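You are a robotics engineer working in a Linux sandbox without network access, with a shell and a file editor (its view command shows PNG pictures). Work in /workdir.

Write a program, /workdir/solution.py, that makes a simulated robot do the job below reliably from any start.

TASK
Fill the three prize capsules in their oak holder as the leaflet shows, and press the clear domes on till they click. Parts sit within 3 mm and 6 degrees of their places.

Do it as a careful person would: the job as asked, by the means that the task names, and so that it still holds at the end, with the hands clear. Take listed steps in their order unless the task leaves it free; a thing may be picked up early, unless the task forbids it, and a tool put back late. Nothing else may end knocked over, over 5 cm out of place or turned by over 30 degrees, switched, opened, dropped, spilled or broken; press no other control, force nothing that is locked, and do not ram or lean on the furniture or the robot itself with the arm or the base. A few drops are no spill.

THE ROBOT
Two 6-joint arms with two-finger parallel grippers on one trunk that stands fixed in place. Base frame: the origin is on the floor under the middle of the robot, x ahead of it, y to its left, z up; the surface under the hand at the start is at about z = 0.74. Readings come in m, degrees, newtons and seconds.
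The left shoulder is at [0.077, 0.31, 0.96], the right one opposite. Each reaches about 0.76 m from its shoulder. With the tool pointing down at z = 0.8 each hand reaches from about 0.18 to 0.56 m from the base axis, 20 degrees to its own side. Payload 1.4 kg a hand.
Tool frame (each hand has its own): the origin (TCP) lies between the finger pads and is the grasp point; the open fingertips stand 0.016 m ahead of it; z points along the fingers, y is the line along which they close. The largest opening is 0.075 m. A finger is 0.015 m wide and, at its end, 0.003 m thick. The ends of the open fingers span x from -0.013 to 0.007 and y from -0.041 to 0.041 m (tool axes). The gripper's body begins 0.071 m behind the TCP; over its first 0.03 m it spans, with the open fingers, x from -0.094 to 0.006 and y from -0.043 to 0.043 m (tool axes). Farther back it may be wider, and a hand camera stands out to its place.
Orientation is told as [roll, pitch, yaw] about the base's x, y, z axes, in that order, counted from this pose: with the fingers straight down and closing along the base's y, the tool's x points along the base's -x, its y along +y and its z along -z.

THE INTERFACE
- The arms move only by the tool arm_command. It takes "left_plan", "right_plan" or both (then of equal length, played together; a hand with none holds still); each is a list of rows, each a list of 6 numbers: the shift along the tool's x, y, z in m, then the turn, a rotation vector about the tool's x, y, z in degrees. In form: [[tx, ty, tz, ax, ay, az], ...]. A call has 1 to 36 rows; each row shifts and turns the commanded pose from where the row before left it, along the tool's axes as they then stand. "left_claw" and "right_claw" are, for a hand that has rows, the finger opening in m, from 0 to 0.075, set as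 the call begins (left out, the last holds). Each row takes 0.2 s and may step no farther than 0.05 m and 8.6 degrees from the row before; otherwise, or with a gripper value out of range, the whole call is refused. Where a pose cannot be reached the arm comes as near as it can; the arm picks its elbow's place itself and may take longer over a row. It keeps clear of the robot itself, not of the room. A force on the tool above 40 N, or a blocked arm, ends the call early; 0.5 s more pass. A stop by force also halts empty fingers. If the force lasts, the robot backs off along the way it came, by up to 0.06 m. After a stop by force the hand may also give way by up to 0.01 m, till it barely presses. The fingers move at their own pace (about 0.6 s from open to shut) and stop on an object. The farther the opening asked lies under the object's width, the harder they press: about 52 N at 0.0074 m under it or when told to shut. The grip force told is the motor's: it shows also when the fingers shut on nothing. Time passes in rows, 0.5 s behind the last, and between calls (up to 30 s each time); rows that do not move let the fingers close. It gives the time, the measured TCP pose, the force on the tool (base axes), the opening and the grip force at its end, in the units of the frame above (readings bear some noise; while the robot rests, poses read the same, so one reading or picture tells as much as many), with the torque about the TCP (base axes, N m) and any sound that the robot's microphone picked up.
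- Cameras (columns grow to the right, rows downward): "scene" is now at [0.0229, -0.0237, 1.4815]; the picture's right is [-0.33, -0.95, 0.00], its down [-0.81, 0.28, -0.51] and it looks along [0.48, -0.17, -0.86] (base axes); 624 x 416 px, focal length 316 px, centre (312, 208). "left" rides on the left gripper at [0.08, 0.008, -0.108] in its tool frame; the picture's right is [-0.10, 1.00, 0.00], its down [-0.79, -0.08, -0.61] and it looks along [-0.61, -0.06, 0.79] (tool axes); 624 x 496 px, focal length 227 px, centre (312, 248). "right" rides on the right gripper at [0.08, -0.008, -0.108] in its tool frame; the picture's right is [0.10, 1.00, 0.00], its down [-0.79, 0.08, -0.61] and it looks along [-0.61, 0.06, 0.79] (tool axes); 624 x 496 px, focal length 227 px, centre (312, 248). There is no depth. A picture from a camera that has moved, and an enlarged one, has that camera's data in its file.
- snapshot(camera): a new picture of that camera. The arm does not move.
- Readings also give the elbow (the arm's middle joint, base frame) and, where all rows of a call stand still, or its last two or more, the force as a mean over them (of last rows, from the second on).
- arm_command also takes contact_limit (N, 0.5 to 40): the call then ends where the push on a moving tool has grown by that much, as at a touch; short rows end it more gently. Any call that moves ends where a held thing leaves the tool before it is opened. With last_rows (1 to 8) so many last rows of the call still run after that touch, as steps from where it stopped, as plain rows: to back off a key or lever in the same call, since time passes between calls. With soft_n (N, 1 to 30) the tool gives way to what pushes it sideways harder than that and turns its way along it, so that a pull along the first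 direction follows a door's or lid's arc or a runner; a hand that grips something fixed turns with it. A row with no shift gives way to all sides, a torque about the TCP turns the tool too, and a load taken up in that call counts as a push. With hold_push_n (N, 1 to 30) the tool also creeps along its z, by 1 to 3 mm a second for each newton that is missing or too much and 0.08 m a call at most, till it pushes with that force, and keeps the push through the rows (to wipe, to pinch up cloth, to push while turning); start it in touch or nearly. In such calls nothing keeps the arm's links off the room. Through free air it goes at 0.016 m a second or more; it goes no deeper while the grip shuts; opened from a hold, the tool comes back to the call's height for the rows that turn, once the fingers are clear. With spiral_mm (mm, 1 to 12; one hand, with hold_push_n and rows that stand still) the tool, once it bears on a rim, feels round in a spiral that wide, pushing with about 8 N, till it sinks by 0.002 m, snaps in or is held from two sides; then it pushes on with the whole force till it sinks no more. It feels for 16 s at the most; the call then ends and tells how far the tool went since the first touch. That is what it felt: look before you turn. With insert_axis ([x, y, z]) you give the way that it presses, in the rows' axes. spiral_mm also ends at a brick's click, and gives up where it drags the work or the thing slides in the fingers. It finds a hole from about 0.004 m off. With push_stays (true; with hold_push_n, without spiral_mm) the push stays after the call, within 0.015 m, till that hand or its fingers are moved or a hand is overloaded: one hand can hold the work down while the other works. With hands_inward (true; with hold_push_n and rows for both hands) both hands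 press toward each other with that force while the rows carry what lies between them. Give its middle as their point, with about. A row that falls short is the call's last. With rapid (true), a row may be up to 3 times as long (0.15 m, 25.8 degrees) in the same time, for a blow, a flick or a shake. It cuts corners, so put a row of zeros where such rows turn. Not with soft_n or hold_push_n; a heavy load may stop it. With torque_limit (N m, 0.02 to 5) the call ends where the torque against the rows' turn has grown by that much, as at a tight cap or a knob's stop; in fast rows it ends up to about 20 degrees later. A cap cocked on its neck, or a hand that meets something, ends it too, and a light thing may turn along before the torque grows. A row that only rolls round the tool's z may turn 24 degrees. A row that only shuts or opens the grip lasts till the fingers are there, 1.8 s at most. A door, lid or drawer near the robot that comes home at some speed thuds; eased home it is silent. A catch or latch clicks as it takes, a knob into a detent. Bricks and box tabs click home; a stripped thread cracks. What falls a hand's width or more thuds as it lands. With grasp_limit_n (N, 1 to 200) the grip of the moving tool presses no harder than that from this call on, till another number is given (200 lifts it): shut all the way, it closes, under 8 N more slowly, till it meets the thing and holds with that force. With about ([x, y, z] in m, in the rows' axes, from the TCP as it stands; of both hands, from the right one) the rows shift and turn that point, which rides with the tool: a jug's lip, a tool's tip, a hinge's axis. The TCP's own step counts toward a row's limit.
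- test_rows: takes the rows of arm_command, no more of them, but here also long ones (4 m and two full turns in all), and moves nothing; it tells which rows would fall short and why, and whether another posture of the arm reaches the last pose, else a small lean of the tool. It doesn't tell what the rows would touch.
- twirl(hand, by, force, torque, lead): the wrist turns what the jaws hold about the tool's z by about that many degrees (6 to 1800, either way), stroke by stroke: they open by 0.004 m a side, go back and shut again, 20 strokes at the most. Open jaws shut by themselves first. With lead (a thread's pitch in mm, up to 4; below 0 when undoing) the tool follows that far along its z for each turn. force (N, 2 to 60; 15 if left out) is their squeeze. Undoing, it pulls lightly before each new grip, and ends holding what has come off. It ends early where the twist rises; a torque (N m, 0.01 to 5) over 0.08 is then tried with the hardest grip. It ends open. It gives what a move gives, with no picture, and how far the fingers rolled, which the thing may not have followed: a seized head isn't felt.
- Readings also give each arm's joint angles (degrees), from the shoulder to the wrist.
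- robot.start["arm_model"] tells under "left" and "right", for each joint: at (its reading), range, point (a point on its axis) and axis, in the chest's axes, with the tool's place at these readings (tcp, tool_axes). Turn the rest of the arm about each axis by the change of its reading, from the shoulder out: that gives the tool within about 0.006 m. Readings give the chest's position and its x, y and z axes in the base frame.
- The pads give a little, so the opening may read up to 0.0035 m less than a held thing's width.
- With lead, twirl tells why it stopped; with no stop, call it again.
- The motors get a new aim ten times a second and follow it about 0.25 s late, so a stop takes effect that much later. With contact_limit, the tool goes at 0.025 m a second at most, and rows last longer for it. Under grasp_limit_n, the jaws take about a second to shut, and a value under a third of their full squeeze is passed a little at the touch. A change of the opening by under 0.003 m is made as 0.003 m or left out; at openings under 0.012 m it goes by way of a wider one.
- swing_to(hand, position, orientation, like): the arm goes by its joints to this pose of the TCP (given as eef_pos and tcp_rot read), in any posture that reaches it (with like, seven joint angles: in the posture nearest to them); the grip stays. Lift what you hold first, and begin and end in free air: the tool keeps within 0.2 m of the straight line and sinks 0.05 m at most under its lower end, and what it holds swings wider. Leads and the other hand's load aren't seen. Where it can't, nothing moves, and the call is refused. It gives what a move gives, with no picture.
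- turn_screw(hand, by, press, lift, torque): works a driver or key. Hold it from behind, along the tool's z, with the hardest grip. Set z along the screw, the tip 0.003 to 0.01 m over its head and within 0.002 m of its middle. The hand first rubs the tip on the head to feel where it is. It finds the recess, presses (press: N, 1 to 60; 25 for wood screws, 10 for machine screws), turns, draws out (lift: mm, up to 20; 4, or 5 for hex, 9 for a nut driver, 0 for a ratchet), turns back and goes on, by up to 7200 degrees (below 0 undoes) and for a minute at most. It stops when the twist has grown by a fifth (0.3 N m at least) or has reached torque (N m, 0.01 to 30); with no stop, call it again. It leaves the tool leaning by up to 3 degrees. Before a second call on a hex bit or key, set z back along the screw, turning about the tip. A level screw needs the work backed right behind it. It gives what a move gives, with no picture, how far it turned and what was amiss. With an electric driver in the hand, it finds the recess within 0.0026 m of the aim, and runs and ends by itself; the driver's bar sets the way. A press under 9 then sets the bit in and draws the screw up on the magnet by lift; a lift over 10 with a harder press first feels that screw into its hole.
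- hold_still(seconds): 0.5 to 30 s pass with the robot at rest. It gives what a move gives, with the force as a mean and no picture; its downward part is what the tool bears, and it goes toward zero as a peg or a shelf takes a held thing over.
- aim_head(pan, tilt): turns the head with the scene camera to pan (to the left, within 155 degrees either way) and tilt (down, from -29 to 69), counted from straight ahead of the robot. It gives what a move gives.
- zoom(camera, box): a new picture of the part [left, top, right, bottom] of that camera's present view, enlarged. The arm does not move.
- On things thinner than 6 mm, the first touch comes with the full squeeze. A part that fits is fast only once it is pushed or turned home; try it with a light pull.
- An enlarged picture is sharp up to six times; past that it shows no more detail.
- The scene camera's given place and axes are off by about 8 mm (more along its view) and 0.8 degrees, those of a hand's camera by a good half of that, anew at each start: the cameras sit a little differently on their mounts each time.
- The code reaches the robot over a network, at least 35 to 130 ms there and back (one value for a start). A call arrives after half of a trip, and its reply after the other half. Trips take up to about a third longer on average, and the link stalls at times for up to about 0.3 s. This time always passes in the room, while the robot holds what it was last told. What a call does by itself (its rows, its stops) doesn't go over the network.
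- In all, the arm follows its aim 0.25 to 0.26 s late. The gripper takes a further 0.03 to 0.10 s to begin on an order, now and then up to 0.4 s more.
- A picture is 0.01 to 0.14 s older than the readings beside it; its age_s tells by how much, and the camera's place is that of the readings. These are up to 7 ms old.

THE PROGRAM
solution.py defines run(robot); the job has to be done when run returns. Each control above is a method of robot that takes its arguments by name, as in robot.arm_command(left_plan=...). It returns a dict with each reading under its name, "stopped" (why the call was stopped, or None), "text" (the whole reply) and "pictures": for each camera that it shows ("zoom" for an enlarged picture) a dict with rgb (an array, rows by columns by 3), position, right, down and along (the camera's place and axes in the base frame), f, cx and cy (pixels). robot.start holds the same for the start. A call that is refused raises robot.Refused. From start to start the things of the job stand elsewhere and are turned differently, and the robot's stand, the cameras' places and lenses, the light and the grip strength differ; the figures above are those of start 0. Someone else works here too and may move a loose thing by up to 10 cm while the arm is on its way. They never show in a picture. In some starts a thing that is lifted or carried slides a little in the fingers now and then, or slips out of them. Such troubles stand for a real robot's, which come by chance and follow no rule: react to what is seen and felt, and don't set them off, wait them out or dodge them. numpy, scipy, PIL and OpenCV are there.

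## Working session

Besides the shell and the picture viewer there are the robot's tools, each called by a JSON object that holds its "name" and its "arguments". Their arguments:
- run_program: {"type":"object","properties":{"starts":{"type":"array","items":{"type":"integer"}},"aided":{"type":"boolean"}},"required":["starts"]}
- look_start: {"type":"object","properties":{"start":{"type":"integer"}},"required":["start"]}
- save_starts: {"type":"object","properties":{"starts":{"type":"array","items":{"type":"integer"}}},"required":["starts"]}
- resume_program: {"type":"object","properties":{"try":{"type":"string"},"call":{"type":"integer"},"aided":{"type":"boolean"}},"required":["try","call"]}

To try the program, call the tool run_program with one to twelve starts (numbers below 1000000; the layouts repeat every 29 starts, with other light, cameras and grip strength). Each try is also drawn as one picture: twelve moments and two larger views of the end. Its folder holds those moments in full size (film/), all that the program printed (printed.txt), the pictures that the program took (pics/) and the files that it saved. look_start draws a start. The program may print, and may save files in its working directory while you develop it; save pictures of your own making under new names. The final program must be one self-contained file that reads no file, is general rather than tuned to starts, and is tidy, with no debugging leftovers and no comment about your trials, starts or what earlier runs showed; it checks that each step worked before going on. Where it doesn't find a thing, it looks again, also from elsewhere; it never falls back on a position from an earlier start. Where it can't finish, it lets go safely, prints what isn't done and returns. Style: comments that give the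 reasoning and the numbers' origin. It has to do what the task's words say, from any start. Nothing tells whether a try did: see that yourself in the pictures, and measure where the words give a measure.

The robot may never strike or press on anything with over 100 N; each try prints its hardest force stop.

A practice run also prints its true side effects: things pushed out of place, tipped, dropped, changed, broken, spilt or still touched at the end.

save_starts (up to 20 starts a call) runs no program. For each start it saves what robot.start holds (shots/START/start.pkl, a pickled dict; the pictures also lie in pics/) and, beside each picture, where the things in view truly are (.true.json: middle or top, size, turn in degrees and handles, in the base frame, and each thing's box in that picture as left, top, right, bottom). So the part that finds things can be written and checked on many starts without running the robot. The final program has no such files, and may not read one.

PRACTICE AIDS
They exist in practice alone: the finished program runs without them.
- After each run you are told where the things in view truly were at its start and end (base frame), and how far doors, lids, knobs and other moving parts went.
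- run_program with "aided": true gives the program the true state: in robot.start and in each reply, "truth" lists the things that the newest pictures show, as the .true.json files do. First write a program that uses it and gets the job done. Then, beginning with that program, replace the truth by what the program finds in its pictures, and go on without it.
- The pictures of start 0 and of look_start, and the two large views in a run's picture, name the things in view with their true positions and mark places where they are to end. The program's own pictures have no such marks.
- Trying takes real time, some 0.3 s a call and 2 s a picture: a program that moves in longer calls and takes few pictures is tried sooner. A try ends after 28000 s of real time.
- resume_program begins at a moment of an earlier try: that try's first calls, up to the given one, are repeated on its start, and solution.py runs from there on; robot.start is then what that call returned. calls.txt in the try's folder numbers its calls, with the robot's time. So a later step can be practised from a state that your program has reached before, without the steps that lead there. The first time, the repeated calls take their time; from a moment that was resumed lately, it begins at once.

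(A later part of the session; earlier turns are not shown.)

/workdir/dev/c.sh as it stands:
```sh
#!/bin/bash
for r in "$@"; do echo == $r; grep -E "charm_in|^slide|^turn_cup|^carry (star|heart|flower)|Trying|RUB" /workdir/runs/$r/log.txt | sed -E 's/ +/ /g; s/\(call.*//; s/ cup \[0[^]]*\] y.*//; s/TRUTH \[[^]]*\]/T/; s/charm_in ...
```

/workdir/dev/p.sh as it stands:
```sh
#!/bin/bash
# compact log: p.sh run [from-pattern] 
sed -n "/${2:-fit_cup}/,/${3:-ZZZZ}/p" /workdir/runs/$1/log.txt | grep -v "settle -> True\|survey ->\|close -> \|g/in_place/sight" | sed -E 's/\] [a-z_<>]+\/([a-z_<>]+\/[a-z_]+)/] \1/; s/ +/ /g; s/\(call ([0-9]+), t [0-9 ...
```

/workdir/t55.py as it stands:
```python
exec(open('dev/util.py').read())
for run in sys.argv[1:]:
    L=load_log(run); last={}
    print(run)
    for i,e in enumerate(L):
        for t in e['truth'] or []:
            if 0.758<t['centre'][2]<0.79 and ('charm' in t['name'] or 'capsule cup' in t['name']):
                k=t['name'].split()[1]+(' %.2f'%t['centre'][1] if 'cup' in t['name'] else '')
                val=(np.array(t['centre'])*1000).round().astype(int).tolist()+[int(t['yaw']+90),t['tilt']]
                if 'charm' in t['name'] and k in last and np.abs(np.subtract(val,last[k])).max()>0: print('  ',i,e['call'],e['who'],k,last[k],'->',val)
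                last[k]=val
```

{"name": "run_program", "arguments": {"starts": [6,15,16,18,20,21], "aided": true}}

```text
start 6: the program ran to its end; ended at 1328 s after 713 calls; force stops 0; side effects: none; picture: runs/043_start6/film.png
truly, at the start (base frame, m): capsule cup middle [0.496, 0.247, 0.754], turned 168.0 degrees; puffy star charm middle [0.38, 0.254, 0.746], turned -1.0 degrees; capsule cup middle [0.552, 0.127, 0.754], turned 0.0 degrees; puffy heart charm middle [0.416, 0.362, 0.746], turned -49.0 degrees; capsule cup middle [0.596, 0.229, 0.754], turned -60.0 degrees; puffy flower charm middle [0.526, -0.09, 0.746], turned 50.0 degrees; capsule dome middle [0.439, -0.178, 0.754], turned 125.0 degrees; capsule dome middle [0.558, -0.177, 0.754], turned 71.0 degrees; capsule dome middle [0.431, -0.273, 0.754], turned 4.0 degrees; puffy butterfly charm middle [0.551, 0.04, 0.746], turned -78.0 degrees; dispenser tube middle [0.505, 0.445, 0.781], turned -90.0 degrees; gumball bead middle [0.425, 0.495, 0.764], turned -90.0 degrees
truly, at the end (base frame, m): capsule cup middle [0.459, 0.144, 0.765], turned 149.0 degrees; puffy star charm middle [0.46, 0.144, 0.76], turned -93.0 degrees; capsule cup middle [0.459, 0.069, 0.765], turned -7.0 degrees; puffy heart charm middle [0.459, 0.068, 0.76], turned -90.0 degrees; capsule cup middle [0.46, -0.004, 0.765], turned -149.0 degrees; puffy flower charm middle [0.462, -0.003, 0.76], turned -87.0 degrees; capsule dome middle [0.459, 0.069, 0.787], turned 145.0 degrees; capsule dome middle [0.459, 0.144, 0.787], turned 106.0 degrees; capsule dome middle [0.46, -0.004, 0.787], turned 48.0 degrees; gumball bead middle [0.425, 0.495, 0.764], turned -90.0 degrees; gumball bead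 middle [0.425, 0.545, 0.764], turned -90.0 degrees; gumball bead middle [0.425, 0.595, 0.764], turned -90.0 degrees; bead rest middle [0.425, 0.545, 0.747], turned -90.0 degrees; dispenser tube middle [0.505, 0.445, 0.781], turned -90.0 degrees; dispenser lid middle [0.505, 0.52, 0.746], turned -90.0 degrees; catch cup middle [0.505, 0.595, 0.749], turned -90.0 degrees
Done: three capsules are filled and clicked shut.
END calls 713 t 1327.7 cpu 146

start 15: the program ran to its end; ended at 1217 s after 622 calls; force stops 0; side effects: none; picture: runs/043_start15/film.png
truly, at the start (base frame, m): capsule cup middle [0.576, 0.329, 0.754], turned -6.0 degrees; puffy star charm middle [0.589, -0.329, 0.746], turned -97.0 degrees; capsule cup middle [0.442, -0.022, 0.754], turned 67.0 degrees; puffy heart charm middle [0.63, 0.158, 0.746], turned 94.0 degrees; capsule cup middle [0.527, 0.242, 0.754], turned -115.0 degrees; puffy flower charm middle [0.622, 0.107, 0.746], turned 170.0 degrees; capsule dome middle [0.561, 0.163, 0.754], turned 164.0 degrees; capsule dome middle [0.603, -0.22, 0.754], turned 160.0 degrees; capsule dome middle [0.51, -0.132, 0.754], turned -20.0 degrees; gumball bead middle [0.475, 0.445, 0.764], turned -90.0 degrees; gumball bead middle [0.475, 0.495, 0.764], turned -90.0 degrees; bead rest middle [0.475, 0.495, 0.747], turned -90.0 degrees; gumball bead middle [0.475, 0.545, 0.764], turned -90.0 degrees; catch cup middle [0.555, 0.545, 0.749], turned -90.0 degrees
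truly, at the end (base frame, m): capsule cup middle [0.509, 0.095, 0.765], turned -58.0 degrees; puffy star charm middle [0.51, 0.095, 0.76], turned -90.0 degrees; capsule cup middle [0.51, 0.02, 0.765], turned -166.0 degrees; puffy heart charm middle [0.511, 0.02, 0.76], turned -89.0 degrees; capsule cup middle [0.51, -0.054, 0.765], turned -68.0 degrees; puffy flower charm middle [0.511, -0.054, 0.76], turned -90.0 degrees; capsule dome middle [0.509, 0.095, 0.787], turned 136.0 degrees; capsule dome middle [0.51, 0.02, 0.787], turned -170.0 degrees; capsule dome middle [0.51, -0.054, 0.787], turned -75.0 degrees; gumball bead middle [0.475, 0.495, 0.764], turned -90.0 degrees; gumball bead middle [0.475, 0.545, 0.764], turned -90.0 degrees; gumball bead middle [0.475, 0.445, 0.764], turned -90.0 degrees; bead rest middle [0.475, 0.495, 0.747], turned -90.0 degrees; dispenser tube middle [0.555, 0.395, 0.781], turned -90.0 degrees; dispenser lid middle [0.555, 0.47, 0.746], turned -90.0 degrees; catch cup middle [0.555, 0.545, 0.749], turned -90.0 degrees
Done: three capsules are filled and clicked shut.
END calls 622 t 1216.5 cpu 144

start 16: the program ran to its end; ended at 1351 s after 716 calls; force stops 0; side effects: none; picture: runs/043_start16/film.png
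truly, at the start (base frame, m): capsule cup middle [0.289, 0.154, 0.754], turned 98.0 degrees; puffy star charm middle [0.588, -0.201, 0.746], turned -142.0 degrees; capsule cup middle [0.456, 0.245, 0.754], turned -107.0 degrees; puffy heart charm middle [0.404, 0.1, 0.746], turned 19.0 degrees; capsule cup middle [0.535, 0.235, 0.754], turned -140.0 degrees; puffy flower charm middle [0.573, 0.141, 0.746], turned 50.0 degrees; capsule dome middle [0.555, -0.112, 0.754], turned 96.0 degrees; capsule dome middle [0.621, 0.078, 0.754], turned -62.0 degrees; capsule dome middle [0.382, -0.232, 0.754], turned 73.0 degrees; dispenser tube middle [0.505, 0.395, 0.781], turned -90.0 degrees; puffy butterfly charm middle [0.551, -0.01, 0.746], turned -78.0 degrees; gumball bead middle [0.425, 0.445, 0.764], turned -90.0 degrees; gumball bead middle [0.425, 0.495, 0.764], turned -90.0 degrees; bead rest middle [0.425, 0.495, 0.747], turned -90.0 degrees; dispenser lid middle [0.505, 0.47, 0.746], turned -90.0 degrees; gumball bead middle [0.425, 0.545, 0.764], turned -90.0 degrees
truly, at the end (base frame, m): capsule cup middle [0.46, 0.094, 0.765], turned 22.0 degrees; puffy star charm middle [0.46, 0.094, 0.76], turned -91.0 degrees; capsule cup middle [0.46, 0.019, 0.765], turned -142.0 degrees; puffy heart charm middle [0.46, 0.021, 0.76], turned -91.0 degrees; capsule cup middle [0.46, -0.054, 0.765], turned 147.0 degrees; puffy flower charm middle [0.46, -0.055, 0.76], turned -89.0 degrees; capsule dome middle [0.46, 0.094, 0.787], turned 119.0 degrees; capsule dome middle [0.46, -0.054, 0.787], turned -96.0 degrees; capsule dome middle [0.46, 0.019, 0.787], turned 100.0 degrees; gumball bead middle [0.425, 0.495, 0.764], turned -90.0 degrees; gumball bead middle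 [0.425, 0.545, 0.764], turned -90.0 degrees; gumball bead middle [0.425, 0.445, 0.764], turned -90.0 degrees; bead rest middle [0.425, 0.495, 0.747], turned -90.0 degrees; dispenser tube middle [0.505, 0.395, 0.781], turned -90.0 degrees; catch cup middle [0.505, 0.545, 0.749], turned -90.0 degrees; dispenser lid middle [0.505, 0.47, 0.746], turned -90.0 degrees
Done: three capsules are filled and clicked shut.
END calls 716 t 1351.1 cpu 151

start 18: the program ran to its end; ended at 1312 s after 710 calls; force stops 0; side effects: none; picture: runs/043_start18/film.png
truly, at the start (base frame, m): capsule cup middle [0.594, 0.215, 0.754], turned 18.0 degrees; puffy star charm middle [0.35, -0.204, 0.746], turned 96.0 degrees; capsule cup middle [0.538, -0.132, 0.754], turned -162.0 degrees; puffy heart charm middle [0.515, -0.063, 0.746], turned -146.0 degrees; capsule cup middle [0.497, 0.167, 0.754], turned 11.0 degrees; puffy flower charm middle [0.605, 0.05, 0.746], turned 122.0 degrees; capsule dome middle [0.543, 0.076, 0.754], turned 97.0 degrees; capsule dome middle [0.386, -0.01, 0.754], turned 148.0 degrees; capsule dome middle [0.454, -0.222, 0.754], turned 142.0 degrees; dispenser tube middle [0.505, 0.395, 0.781], turned -90.0 degrees; puffy butterfly charm middle [0.551, -0.01, 0.746], turned -78.0 degrees; gumball bead middle [0.425, 0.445, 0.764], turned -90.0 degrees; gumball bead middle [0.425, 0.495, 0.764], turned -90.0 degrees; bead rest middle [0.425, 0.495, 0.747], turned -90.0 degrees
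truly, at the end (base frame, m): capsule cup middle [0.46, 0.094, 0.765], turned 53.0 degrees; puffy star charm middle [0.461, 0.095, 0.76], turned -90.0 degrees; capsule cup middle [0.459, 0.02, 0.765], turned -144.0 degrees; puffy heart charm middle [0.459, 0.02, 0.76], turned -91.0 degrees; capsule cup middle [0.461, -0.055, 0.765], turned 46.0 degrees; puffy flower charm middle [0.461, -0.054, 0.76], turned -90.0 degrees; capsule dome middle [0.461, -0.055, 0.787], turned 75.0 degrees; capsule dome middle [0.46, 0.094, 0.787], turned 155.0 degrees; capsule dome middle [0.459, 0.02, 0.787], turned 170.0 degrees; gumball bead middle [0.425, 0.495, 0.764], turned -90.0 degrees; gumball bead middle [0.425, 0.545, 0.764], turned -90.0 degrees; gumball bead middle [0.425, 0.445, 0.764], turned -90.0 degrees; bead rest middle [0.425, 0.495, 0.747], turned -90.0 degrees; dispenser tube middle [0.505, 0.395, 0.781], turned -90.0 degrees; catch cup middle [0.505, 0.545, 0.749], turned -90.0 degrees; dispenser lid middle [0.505, 0.47, 0.746], turned -90.0 degrees
Done: three capsules are filled and clicked shut.
END calls 710 t 1312.1 cpu 146

start 20: the program ran to its end; ended at 1097 s after 598 calls; force stops 0; side effects: none; picture: runs/043_start20/film.png
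truly, at the start (base frame, m): capsule cup middle [0.471, 0.274, 0.754], turned 102.0 degrees; puffy star charm middle [0.56, 0.185, 0.746], turned -26.0 degrees; capsule cup middle [0.391, 0.23, 0.754], turned -76.0 degrees; puffy heart charm middle [0.512, 0.331, 0.746], turned -80.0 degrees; capsule cup middle [0.371, 0.064, 0.754], turned -58.0 degrees; puffy flower charm middle [0.62, 0.348, 0.746], turned -141.0 degrees; capsule dome middle [0.546, -0.019, 0.754], turned -56.0 degrees; capsule dome middle [0.55, -0.14, 0.754], turned 110.0 degrees; capsule dome middle [0.627, 0.199, 0.754], turned -61.0 degrees; dispenser tube middle [0.505, 0.495, 0.781], turned -90.0 degrees; gumball bead middle [0.425, 0.545, 0.764], turned -90.0 degrees; puffy butterfly charm middle [0.551, 0.09, 0.746], turned -78.0 degrees; gumball bead middle [0.425, 0.595, 0.764], turned -90.0 degrees; bead rest middle [0.425, 0.595, 0.747], turned -90.0 degrees; dispenser lid middle [0.505, 0.57, 0.746], turned -90.0 degrees
truly, at the end (base frame, m): capsule cup middle [0.459, 0.194, 0.765], turned 148.0 degrees; puffy star charm middle [0.461, 0.193, 0.76], turned -88.0 degrees; capsule cup middle [0.46, 0.12, 0.765], turned -77.0 degrees; puffy heart charm middle [0.459, 0.119, 0.76], turned -91.0 degrees; capsule cup middle [0.46, 0.045, 0.765], turned -47.0 degrees; puffy flower charm middle [0.461, 0.045, 0.76], turned -91.0 degrees; capsule dome middle [0.46, 0.12, 0.787], turned -37.0 degrees; capsule dome middle [0.46, 0.045, 0.787], turned 132.0 degrees; capsule dome middle [0.459, 0.194, 0.787], turned -62.0 degrees; gumball bead middle [0.425, 0.545, 0.764], turned -90.0 degrees; gumball bead middle [0.425, 0.595, 0.764], turned -90.0 degrees; bead rest middle [0.425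, 0.595, 0.747], turned -90.0 degrees; gumball bead middle [0.425, 0.645, 0.764], turned -90.0 degrees; dispenser tube middle [0.505, 0.495, 0.781], turned -90.0 degrees; dispenser lid middle [0.505, 0.57, 0.746], turned -90.0 degrees; catch cup middle [0.505, 0.645, 0.749], turned -90.0 degrees
Done: three capsules are filled and clicked shut.
END calls 598 t 1096.8 cpu 139

start 21: the program ran to its end; ended at 1607 s after 870 calls; force stops 0; side effects: none; picture: runs/043_start21/film.png
truly, at the start (base frame, m): capsule cup middle [0.545, 0.053, 0.754], turned -8.0 degrees; puffy star charm middle [0.505, -0.24, 0.746], turned -14.0 degrees; capsule cup middle [0.532, 0.146, 0.754], turned -133.0 degrees; puffy heart charm middle [0.603, 0.009, 0.746], turned 55.0 degrees; capsule cup middle [0.336, -0.026, 0.754], turned 122.0 degrees; puffy flower charm middle [0.574, 0.322, 0.746], turned 140.0 degrees; capsule dome middle [0.565, -0.102, 0.754], turned -1.0 degrees; capsule dome middle [0.316, -0.115, 0.754], turned -135.0 degrees; capsule dome middle [0.487, -0.155, 0.754], turned -107.0 degrees; puffy butterfly charm middle [0.551, -0.01, 0.746], turned -78.0 degrees; dispenser tube middle [0.505, 0.395, 0.781], turned -90.0 degrees; gumball bead middle [0.425, 0.445, 0.764], turned -90.0 degrees; gumball bead middle [0.425, 0.495, 0.764], turned -90.0 degrees; bead rest middle [0.425, 0.495, 0.747], turned -90.0 degrees
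truly, at the end (base frame, m): capsule cup middle [0.46, 0.095, 0.765], turned -39.0 degrees; puffy star charm middle [0.464, 0.095, 0.76], turned -89.0 degrees; capsule cup middle [0.46, 0.019, 0.765], turned 141.0 degrees; puffy heart charm middle [0.461, 0.019, 0.76], turned -88.0 degrees; capsule cup middle [0.461, -0.055, 0.765], turned -137.0 degrees; puffy flower charm middle [0.461, -0.054, 0.76], turned -90.0 degrees; capsule dome middle [0.461, -0.055, 0.787], turned 15.0 degrees; capsule dome middle [0.46, 0.095, 0.787], turned -101.0 degrees; capsule dome middle [0.46, 0.019, 0.787], turned -88.0 degrees; gumball bead middle [0.425, 0.545, 0.764], turned -90.0 degrees; gumball bead middle [0.425, 0.495, 0.764], turned -90.0 degrees; gumball bead middle [0.425, 0.445, 0.764], turned -90.0 degrees; bead rest middle [0.425, 0.495, 0.747], turned -90.0 degrees; catch cup middle [0.505, 0.545, 0.749], turned -90.0 degrees; dispenser tube middle [0.505, 0.395, 0.781], turned -90.0 degrees; dispenser lid middle [0.505, 0.47, 0.746], turned -90.0 degrees
Done: three capsules are filled and clicked shut.
END calls 870 t 1607.0 cpu 171
```

```bash
cd /workdir; for s in 6 15 16 18 20 21; do echo "== $s"; grep -E "Trying|!!|EXC|set_down|settle -> False" runs/043_start$s/log.txt | grep -v snap | cut -c1-170; done; sed -i 's/| sed -E .s\/ +\/ \/g; s\/\\(call.*$/| sed -E "s\/ +\/ \/g; s\/\\(call.*\/\/; s\/charm_in \/\/; s\/rel cup\/\/; s\/TRUTH\/\/; s\/tilt 0\/\/" | cut -c1-120; done/' dev/c.sh; dev/c.sh 043_start21 043_start6; python t55.py 043_start21 043_start6 | grep -v top_view | cut -c1-150
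```

```text
== 6
   settle -> False n 4 miss [ 1.4 -1.2 -3.5 -0.3 -0.4 -0.1] F [-1.6, 0.8, 0.4]
   settle -> False n 3 miss [-3.   1.6 -8.7 -0.   0.1  0. ] F [0.0, 0.8, 1.5]
== 15
== 16
== 18
== 20
Trying again: the green cup doesn't show in its hole
Trying again: the dome isn't where the head saw it
Trying again: the dome isn't where the head saw it
== 21
   settle -> False n 4 miss [-1.9 -0.9 -9.1 -0.   0.1  0. ] F [-1.3, 0.0, 1.2]
   settle -> False n 4 miss [-0.6  0.1 -8.8 -0.1  0.2  0.1] F [-2.2, -1.3, 4.4]
   settle -> False n 3 miss [-0.4 -0.4 -8.4 -0.   0.1  0. ] F [-0.6, -2.4, 4.2]
Trying again: the blue cup doesn't go into its hole
   settle -> False n 4 miss [-6.1 -2.4 -8.2  0.2  0.1 -0.1] F [-0.4, -0.6, 1.7]
   settle -> False n 4 miss [-0.3  0.1 -7.9  0.   0.1  0. ] F [-2.2, -1.1, 0.8]
   settle -> False n 4 miss [-0.6 -1.3 -8.  -0.1  0.1  0.1] F [-1.7, -0.9, 1.7]
Trying again: the blue cup doesn't go into its hole
== 043_start21
Trying again: the blue cup doesn't go into its hole
Trying again: the blue cup doesn't go into its hole
carry star at [ 500.9 -254.4 740. ] put_charm right cost 2.5 lean 28 goal [457.5 82.6] yaw 32 
 [91] hand:  [-0.4 1.3] yaw 33.0  [0.46, 0.097, 0.76] yaw 32  cup [0.459, 0.095, 0.765] y
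slide [ 0.4 -1.3] pink cup 
 [95] hand:  [-3.4 2.7] yaw 34.0  [0.457, 0.098, 0.76] yaw 33  cup [0.459, 0.095, 0.765] y
slide [ 5.8 -4.6] pink cup 
 [99] hand:  [2.2 0.1] yaw 34.0  [0.463, 0.096, 0.76] yaw 34  cup [0.459, 0.095, 0.765] y
slide [-1.4 -2.1] pink cup 
 [103] hand:  [ 1.2 -3.6] yaw 34.0  [0.462, 0.092, 0.76] yaw 34  cup [0.459, 0.095, 0.765] y
slide [-1.2 4.2] pink cup 
 [107] hand:  [-1.7 0.3] yaw 34.0  [0.459, 0.096, 0.76] yaw 34  cup [0.459, 0.095, 0.765] y
slide [2.8 0.1] pink cup 
 [111] hand:  [ 0.3 -0.8] yaw 34.0  [0.461, 0.095, 0.76] yaw 34  cup [0.459, 0.095, 0.765] y
turn_cup -34.0 
 [115] hand:  [ 0.3 -0.3] yaw 0.0  [0.462, 0.094, 0.76] yaw 0  cup [0.461, 0.095, 0.765] y
 [117] head:  [ 0.5 -0.9] yaw -0.0  [0.462, 0.094, 0.76] yaw 0  cup [0.461, 0.095, 0.765] y
carry heart at [600.6 -4.2 740. ] put_charm right cost 6.5 lean 36 goal [456.9 7.6] yaw 68 
 [128] hand:  [-0.8 -1.1] yaw 72.0  [0.459, 0.018, 0.76] yaw 71  cup [0.459, 0.019, 0.765] y
slide [0.8 1.1] green cup 
 [132] hand:  [-1.8 -2. ] yaw 70.0  [0.458, 0.017, 0.76] yaw 71  cup [0.459, 0.019, 0.765] y
slide [3.1 3.3] green cup 
 [136] hand:  [-0.1 -0.3] yaw 71.0  [0.461, 0.02, 0.76] yaw 71  cup [0.461, 0.02, 0.765] ya
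turn_cup -71.0 
 [140] hand:  [ 0.4 -0.9] yaw 1.0  [0.461, 0.018, 0.76] yaw 1  cup [0.46, 0.019, 0.765] ya
 [142] head:  [ 1.1 -0.3] yaw 1.0  [0.461, 0.018, 0.76] yaw 1  cup [0.46, 0.019, 0.765] ya
carry flower at [572.4 310. 740. ] put_charm left cost 4.3 lean 28 goal [456.4 -67.4] yaw -111 
 [153] hand:  [3.2 0.9] yaw -118.0  [0.465, -0.054, 0.76] yaw 243  cup [0.461, -0.055, 0.765] 
slide [-3.2 -0.9] blue cup 
 [157] hand:  [-0.6 -0.5] yaw -117.0  [0.461, -0.056, 0.76] yaw 243  cup [0.461, -0.055, 0.765] 
turn_cup 117.0 
 [161] hand:  [ 0.3 -0.5] yaw -43.0  [0.461, -0.053, 0.76] yaw -42  cup [0.46, -0.054, 0.765] y
turn_cup 43.0 
 [165] hand:  [ 0.2 -0. ] yaw -1.0  [0.46, -0.053, 0.76] yaw 0  cup [0.46, -0.054, 0.765] y
 [167] head:  [0.6 0.1] yaw 71.0  [0.46, -0.053, 0.76] yaw 0  cup [0.46, -0.054, 0.765] y
== 043_start6
carry star at [379.1 255.2 740. ] put_charm left cost 1.3 lean 16 goal [459.4 147.1] yaw 3 
 [59] hand:  [1.4 0.4] yaw 3.0  [0.462, 0.146, 0.76] yaw 3  cup [0.459, 0.145, 0.765] y
slide [-1.4 -0.4] pink cup 
 [63] hand:  [-1.5 0.4] yaw 3.0  [0.459, 0.146, 0.76] yaw 3  cup [0.459, 0.145, 0.765] y
slide [ 2.6 -0.7] pink cup 
 [67] hand:  [0.8 0.3] yaw 3.0  [0.461, 0.146, 0.76] yaw 3  cup [0.459, 0.145, 0.765] y
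turn_cup -3.0 
 [71] hand:  [ 0.7 -0. ] yaw 0.0  [0.461, 0.145, 0.76] yaw 0  cup [0.459, 0.145, 0.765] y
 [73] head:  [ 0.8 -0.2] yaw 0.0  [0.461, 0.145, 0.76] yaw 0  cup [0.459, 0.145, 0.765] y
carry heart at [415. 365. 740.] put_charm left cost 0.6 lean 20 goal [459.3 72.1] yaw 0 
 [86] hand:  [-0.3 -1.8] yaw -6.0  [0.459, 0.067, 0.76] yaw -4  cup [0.46, 0.07, 0.765] yaw
slide [0.3 1.8] green cup 
 [90] hand:  [ 0.3 -0.7] yaw -4.0  [0.46, 0.069, 0.76] yaw -4  cup [0.46, 0.07, 0.765] yaw
turn_cup 4.0 
 [94] hand:  [ 0. -1.] yaw -1.0  [0.46, 0.069, 0.76] yaw -1  cup [0.46, 0.071, 0.765] ya
 [96] head:  [ 0. -1.1] yaw -1.0  [0.46, 0.069, 0.76] yaw -1  cup [0.46, 0.071, 0.765] ya
carry flower at [525.8 -87.5 740. ] put_charm right cost 2.7 lean 24 goal [459.2 -2.9] yaw 49 
 [107] hand:  [0. 3.] yaw 49.0  [0.459, -0.001, 0.76] yaw 50  cup [0.46, -0.005, 0.765] y
slide [-0. -3.] blue cup 
 [111] hand:  [-0.3 1.2] yaw 49.0  [0.459, -0.003, 0.76] yaw 50  cup [0.46, -0.005, 0.765] y
turn_cup -49.0 
 [115] hand:  [0.9 1.2] yaw 0.0  [0.46, -0.004, 0.76] yaw 0  cup [0.459, -0.006, 0.765] 
slide [-1.5 -2. ] blue cup 
 [119] hand:  [-1.9 -0.9] yaw 0.0  [0.457, -0.006, 0.76] yaw 1  cup [0.459, -0.006, 0.765] 
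slide [2.7 0.8] blue cup 
 [123] hand:  [-1.6 -1.1] yaw 0.0  [0.457, -0.006, 0.76] yaw 0  cup [0.459, -0.006, 0.765] 
slide [3.5 1.7] blue cup 
 [127] hand:  [-1.5 -1.4] yaw 0.0  [0.458, -0.007, 0.76] yaw 0  cup [0.459, -0.006, 0.765] 
slide [4.4 3. ] blue cup 
 [131] hand:  [ 0.9 -0. ] yaw 0.0  [0.461, -0.005, 0.76] yaw 0  cup [0.46, -0.006, 0.765] y
 [133] head:  [ 1.1 -0.3] yaw -0.0  [0.461, -0.005, 0.76] yaw 0  cup [0.46, -0.006, 0.765] y
043_start21
   177 737 reach_for/hover/see_holder star [462, 94, 760, 0, 0] -> [463, 93, 760, -1, 0]
   178 763 reach_for/hover/sight star [463, 93, 760, -1, 0] -> [464, 95, 760, 1, 0]
   187 793 reach_for/hover/see_holder heart [461, 18, 760, 1, 0] -> [460, 18, 760, 2, 0]
   188 820 reach_for/hover/sight heart [460, 18, 760, 2, 0] -> [461, 19, 760, 2, 0]
043_start6
   144 603 reach_for/hover/sight star [461, 145, 760, 0, 0] -> [460, 144, 760, -3, 0]
   154 667 reach_for/hover/sight heart [460, 69, 760, -1, 0] -> [459, 68, 760, 0, 0]
   163 696 reach_for/hover/see_holder flower [461, -5, 760, 0, 0] -> [461, -5, 760, 2, 0]
```

```bash
cd /workdir && dev/p.sh 043_start21 "fit_cup blue" "fit_charm" | head -80; grep -B8 -A3 Trying runs/043_start20/log.txt | grep -v "settle -> True" | sed -E 's/ +/ /g' | cut -c1-170
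```

```text
achieve == fit_cup blue cup #117
 in_place -> False TRUTH [0.46, 0.019, 0.765] yaw -60 tilt 0 cup TRUTH [0.46, 0.019, 0.765] yaw -60 tilt 0
carry blue cup at [330.2 -37.2 740. ] put_cup right cost 1.0 lean 20 goal [456.4 -67.4] yaw -14 #120
 [33] hover/sight blue cup sup 0.77 vis 1.00 off [1. 1.9 0.2 0.1 0.1 0. ] at [331.2 -35.3 740.2] yaw 0.0
 [34] held/in_hand blue cup sup 0.89 vis 0.92 off [-0.8 0.3 0.4 0.6 0.5 -0. ] at [-0.8 0.3 0.4] yaw -44.2
 [35] held/in_hand blue cup sup 0.90 vis 0.92 off [-0.7 0.3 0.4 0.6 10.5 -0. ] at [-0.7 0.3 0.4] yaw -44.3
 [36] held/in_hand blue cup sup 0.89 vis 0.92 off [-0.7 0.3 0.4 0.6 -9.5 -0. ] at [-0.7 0.3 0.4] yaw -44.2
 [37] put_cup/see_holder holder sup 0.86 vis 0.77 off [ 0.8 -1. -1. -0. -0.2 -0. ] at [457.7 6.6 739. ] yaw -0.4
 [38] put_cup/in_hand blue cup sup 0.86 vis 0.92 off [-0.8 0.3 0.4 0.6 0.6 0. ] at [-0.8 0.3 0.4] yaw -44.2
 [39] put_cup/in_hand blue cup sup 0.87 vis 0.92 off [-0.8 0.3 0.4 0.6 10.6 0. ] at [-0.8 0.3 0.4] yaw -44.3
 [40] put_cup/in_hand blue cup sup 0.86 vis 0.92 off [-0.9 0.3 0.4 0.6 -9.4 0. ] at [-0.9 0.3 0.4] yaw -44.2
 [41] put_cup/sight holder sup 0.73 vis 0.45 off [ 0.9 -0.6 -1.3 0. -0.4 -0. ] at [457.9 7.1 738.7] yaw -0.4
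 settle -> False n 4 miss [-1.9 -0.9 -9.1 -0. 0.1 0. ] F [-1.3, 0.0, 1.2]
 [42] put_cup/in_hand blue cup sup 0.89 vis 0.92 off [-1. 0.1 0.6 0.3 0.2 -0. ] at [-1. 0.1 0.6] yaw -44.2
 [43] put_cup/in_hand blue cup sup 0.90 vis 0.93 off [-1. 0.1 0.7 0.4 10.1 -0. ] at [-1. 0.1 0.7] yaw -44.3
 [44] put_cup/in_hand blue cup sup 0.88 vis 0.92 off [-1. 0.1 0.6 0.3 -9.8 0. ] at [-1. 0.1 0.6] yaw -44.2
 [45] put_cup/sight holder sup 0.81 vis 0.31 off [ 0.7 0.9 -1.1 -0.1 -0.4 -0. ] at [457.7 8.5 738.9] yaw -0.4
 settle -> False n 4 miss [-0.6 0.1 -8.8 -0.1 0.2 0.1] F [-2.2, -1.3, 4.4]
 [46] put_cup/in_hand blue cup sup 0.90 vis 0.93 off [-1. 0. 0.7 0.2 -0.1 0. ] at [-1. 0. 0.7] yaw -44.2
 [47] put_cup/sight holder sup 0.83 vis 0.30 off [ 0.5 1.1 -0.8 -0.1 -0.5 -0. ] at [457.4 8.8 739.2] yaw -0.4
 settle -> False n 3 miss [-0.4 -0.4 -8.4 -0. 0.1 0. ] F [-0.6, -2.4, 4.2]
 [48] held/in_hand blue cup sup 0.85 vis 0.92 off [ 0.1 0. 0.3 -0. -1.7 -0. ] at [0.1 0. 0.3] yaw -44.2
 [49] held/in_hand blue cup sup 0.86 vis 0.92 off [-0.2 0. 0.8 0.1 8. -0. ] at [-0.2 0. 0.8] yaw -44.3
 [50] held/in_hand blue cup sup 0.86 vis 0.92 off [ 0.1 0.1 0.3 0. -11.6 0. ] at [0.1 0.1 0.3] yaw -44.2
Trying again: the blue cup doesn't go into its hole
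 in_place -> False TRUTH [0.46, 0.019, 0.765] yaw -60 tilt 0 cup TRUTH [0.46, 0.019, 0.765] yaw -60 tilt 0
carry blue cup at [318.8 29.2 740. ] put_cup right cost 0.9 lean 20 goal [456.4 -67.4] yaw -21 #191
 [52] hover/sight blue cup sup 0.77 vis 1.00 off [ 0.1 1.9 0.8 0. 0.1 -0. ] at [318.9 31.1 740.8] yaw -0.0
 [53] held/in_hand blue cup sup 0.87 vis 0.91 off [-0.5 0.2 1.8 0.4 0.7 -0. ] at [-0.5 0.2 1.8] yaw -51.9
 [54] held/in_hand blue cup sup 0.87 vis 0.91 off [-0.5 0.3 1.9 0.5 10.5 -0. ] at [-0.5 0.3 1.9] yaw -51.9
 [55] held/in_hand blue cup sup 0.86 vis 0.91 off [-0.5 0.2 1.8 0.3 -9.3 -0. ] at [-0.5 0.2 1.8] yaw -51.8
 [56] put_cup/see_holder holder sup 0.81 vis 0.77 off [ 0.3 -0.9 -0.7 -0. -0. -0.1] at [457.2 6.8 739.3] yaw -0.5
 [57] put_cup/in_hand blue cup sup 0.88 vis 0.91 off [-0.4 0.2 1.7 0.3 0.8 0. ] at [-0.4 0.2 1.7] yaw -51.9
 [58] put_cup/in_hand blue cup sup 0.89 vis 0.91 off [-0.4 0.2 1.7 0.3 10.8 0. ] at [-0.4 0.2 1.7] yaw -51.9
 [59] put_cup/in_hand blue cup sup 0.89 vis 0.91 off [-0.5 0.2 1.7 0.3 -9.2 0. ] at [-0.5 0.2 1.7] yaw -51.8
 [60] put_cup/sight holder sup 0.74 vis 0.44 off [ 0.8 -0.6 -1.3 -0.1 -0.3 -0.1] at [457.7 7. 738.7] yaw -0.5
 settle -> False n 4 miss [-6.1 -2.4 -8.2 0.2 0.1 -0.1] F [-0.4, -0.6, 1.7]
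 [61] put_cup/in_hand blue cup sup 0.88 vis 0.91 off [-0.6 0.1 2.1 0.3 0.6 -0. ] at [-0.6 0.1 2.1] yaw -51.9
 [62] put_cup/in_hand blue cup sup 0.43 vis 0.97 off [-6. -0.8 4.9 0. 0.8 -0. ] at [-6. -0.8 4.9] yaw -52.2
 [63] put_cup/in_hand blue cup sup 0.52 vis 0.91 off [ 9.8 0.4 -1.9 -1. -0.5 0. ] at [ 9.8 0.4 -1.9] yaw -52.3
 [64] put_cup/sight holder sup 0.82 vis 0.32 off [ 0.9 0.6 -1. -0.1 -0.4 -0. ] at [457.8 8.3 739. ] yaw -0.4
 settle -> False n 4 miss [-0.3 0.1 -7.9 0. 0.1 0. ] F [-2.2, -1.1, 0.8]
 [65] put_cup/in_hand blue cup sup 0.86 vis 0.91 off [-0.7 0.1 2.2 0.2 0.6 0. ] at [-0.7 0.1 2.2] yaw -51.9
 [66] put_cup/in_hand blue cup sup 0.41 vis 0.94 off [ 0.1 0.1 -2.4 0.6 3.1 0. ] at [ 0.1 0.1 -2.4] yaw -52.1
 [67] put_cup/in_hand blue cup sup 0.87 vis 0.91 off [-0.7 0.1 2.2 0.2 -9.4 0. ] at [-0.7 0.1 2.2] yaw -51.8
 [68] put_cup/sight holder sup 0.83 vis 0.31 off [ 0.3 1.3 -0.8 -0.2 -0.4 0. ] at [457.2 9. 739.2] yaw -0.4
 settle -> False n 4 miss [-0.6 -1.3 -8. -0.1 0.1 0.1] F [-1.7, -0.9, 1.7]
 [69] held/in_hand blue cup sup 0.91 vis 0.91 off [ 0.1 0.2 1.8 0.3 -0. -0. ] at [0.1 0.2 1.8] yaw -51.8
Trying again: the blue cup doesn't go into its hole
 in_place -> False TRUTH [0.46, 0.019, 0.765] yaw -60 tilt 0 cup TRUTH [0.46, 0.019, 0.765] yaw -60 tilt 0
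carry blue cup at [321.6 27. 740. ] put_cup right cost 0.9 lean 20 goal [456.4 -67.4] yaw -21 #264
 [71] hover/sight blue cup sup 0.77 vis 1.00 off [-1.3 3.2 0.7 -0. 0.1 -0. ] at [320.3 30.2 740.7] yaw -0.0
 [72] held/in_hand blue cup sup 0.88 vis 0.94 off [-1.3 0.3 -3.9 0.5 2.2 -0. ] at [-1.3 0.3 -3.9] yaw -51.4
 [73] held/in_hand blue cup sup 0.88 vis 0.94 off [-1.3 0.3 -3.8 0.5 12.2 -0. ] at [-1.3 0.3 -3.8] yaw -51.4
 [74] held/in_hand blue cup sup 0.88 vis 0.94 off [-1.3 0.3 -3.9 0.5 -7.8 0. ] at [-1.3 0.3 -3.9] yaw -51.3
 [75] put_cup/see_holder holder sup 0.84 vis 0.73 off [ 0.1 -0.2 -0.4 0. 0. 0. ] at [457. 7.4 739.6] yaw -0.4
 [76] put_cup/in_hand blue cup sup 0.86 vis 0.94 off [-1.3 0.4 -3.9 0.6 2.3 -0. ] at [-1.3 0.4 -3.9] yaw -51.4
 [77] put_cup/in_hand blue cup sup 0.85 vis 0.94 off [-1.4 0.3 -3.8 0.5 12.3 -0. ] at [-1.4 0.3 -3.8] yaw -51.4
 [78] put_cup/in_hand blue cup sup 0.86 vis 0.94 off [-1.3 0.4 -3.9 0.6 -7.7 -0. ] at [-1.3 0.4 -3.9] yaw -51.3
 [79] put_cup/sight holder sup 0.80 vis 0.42 off [ 0.9 -0.2 -1.2 -0. -0.4 -0.1] at [457.8 7.4 738.8] yaw -0.5
 in_place -> True TRUTH [0.461, -0.055, 0.765] yaw 196 tilt 0 cup TRUTH [0.461, -0.055, 0.765] yaw 196 tilt 0
achieve == fit_charm star pink cup #293
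 loop [19. 9. 50.]
 [72] charm_in hand: rel cup [-3.3 2.2] yaw -12.0 TRUTH [0.456, 0.121, 0.76] yaw -13 tilt 0 cup [0.46, 0.119, 0.765] ya
slide [ 3.3 -2.2] green cup (call 269, t 477, cpu 72)
 [73] slide/hover/see_holder holder sup 0.88 vis 0.66 off [-2.3 1.8 2.3 0.1 1. -0. ] at [461.1 136.2 742.3] yaw 0.6
 [74] fit_charm/top_view/see_holder holder sup 0.76 vis 0.32 off [-1.6 5.2 3.9 -0.5 -0. -0. ] at [461.9 139.6 743.9] yaw 0.6
 [75] way_home/see_cup/sight green cup sup 0.48 vis 1.00 off [ 0.3 -3.6 0. 0.1 -0.2 0. ] at [463.7 130.7 751. ] yaw 0.6
Trying again: the green cup doesn't show in its hole
 [76] g/in_place/sight green cup sup 0.88 vis 1.00 off [-0.2 -1.2 -0. 0.1 0.6 -0. ] at [463.2 133.1 751. ] yaw 0.6
 in_place -> True TRUTH [0.46, 0.119, 0.765] yaw 1 tilt 0 cup TRUTH [0.46, 0.119, 0.765] yaw 1 tilt 0
 filled -> True
--
 [105] way_home/see_cup/sight blue cup sup 0.90 vis 1.00 off [-0.3 0.7 0.7 0.3 0.6 -0. ] at [463.9 60. 751.7] yaw 0.6
 loop [22. -1. 0. 0. -4.]
 [106] charm_in head: rel cup [ 0.3 -0.8] yaw 1.0 TRUTH [0.46, 0.046, 0.76] yaw 0 tilt 0 cup [0.46, 0.045, 0.765] ya
achieve == fit_dome (call 413, t 736, cpu 100)
 covered -> False TRUTH [0.627, 0.199, 0.754] yaw 29 tilt 0
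 survey -> dome(555,-125) dome(628,215) dome(549,-4) tube(504,509) dome(494,462)
carry dome at [494. 463. 740.] put_dome left cost 1.0 lean 20 goal [462.6 209.3] yaw -83 (call 416, t 736, cpu 103)
 [107] reach_for/hover/sight dome sup 0.18 vis 1.00 off [ 0.4 1.6 1.6 -0. -0. -0. ] at [494.4 464.6 741.6] yaw -0.0
Trying again: the dome isn't where the head saw it
 covered -> False TRUTH [0.627, 0.199, 0.754] yaw 29 tilt 0
 survey -> dome(555,-125) dome(628,215) dome(549,-4) tube(504,509) dome(494,462)
carry dome at [494. 463. 740.] put_dome left cost 1.0 lean 20 goal [462.6 209.3] yaw -83 (call 426, t 755, cpu 107)
 [108] reach_for/hover/sight dome sup 0.19 vis 1.00 off [-0.5 -2.3 0.5 -0.1 -0.1 -0. ] at [493.5 460.7 740.5] yaw -0.0
Trying again: the dome isn't where the head saw it
 covered -> False TRUTH [0.627, 0.199, 0.754] yaw 29 tilt 0
 survey -> dome(555,-125) dome(628,215) dome(549,-4) tube(504,509)
carry dome at [629. 216. 740.] put_dome left cost 1.1 lean 24 goal [462.6 209.3] yaw -4 (call 435, t 772, cpu 111)
```

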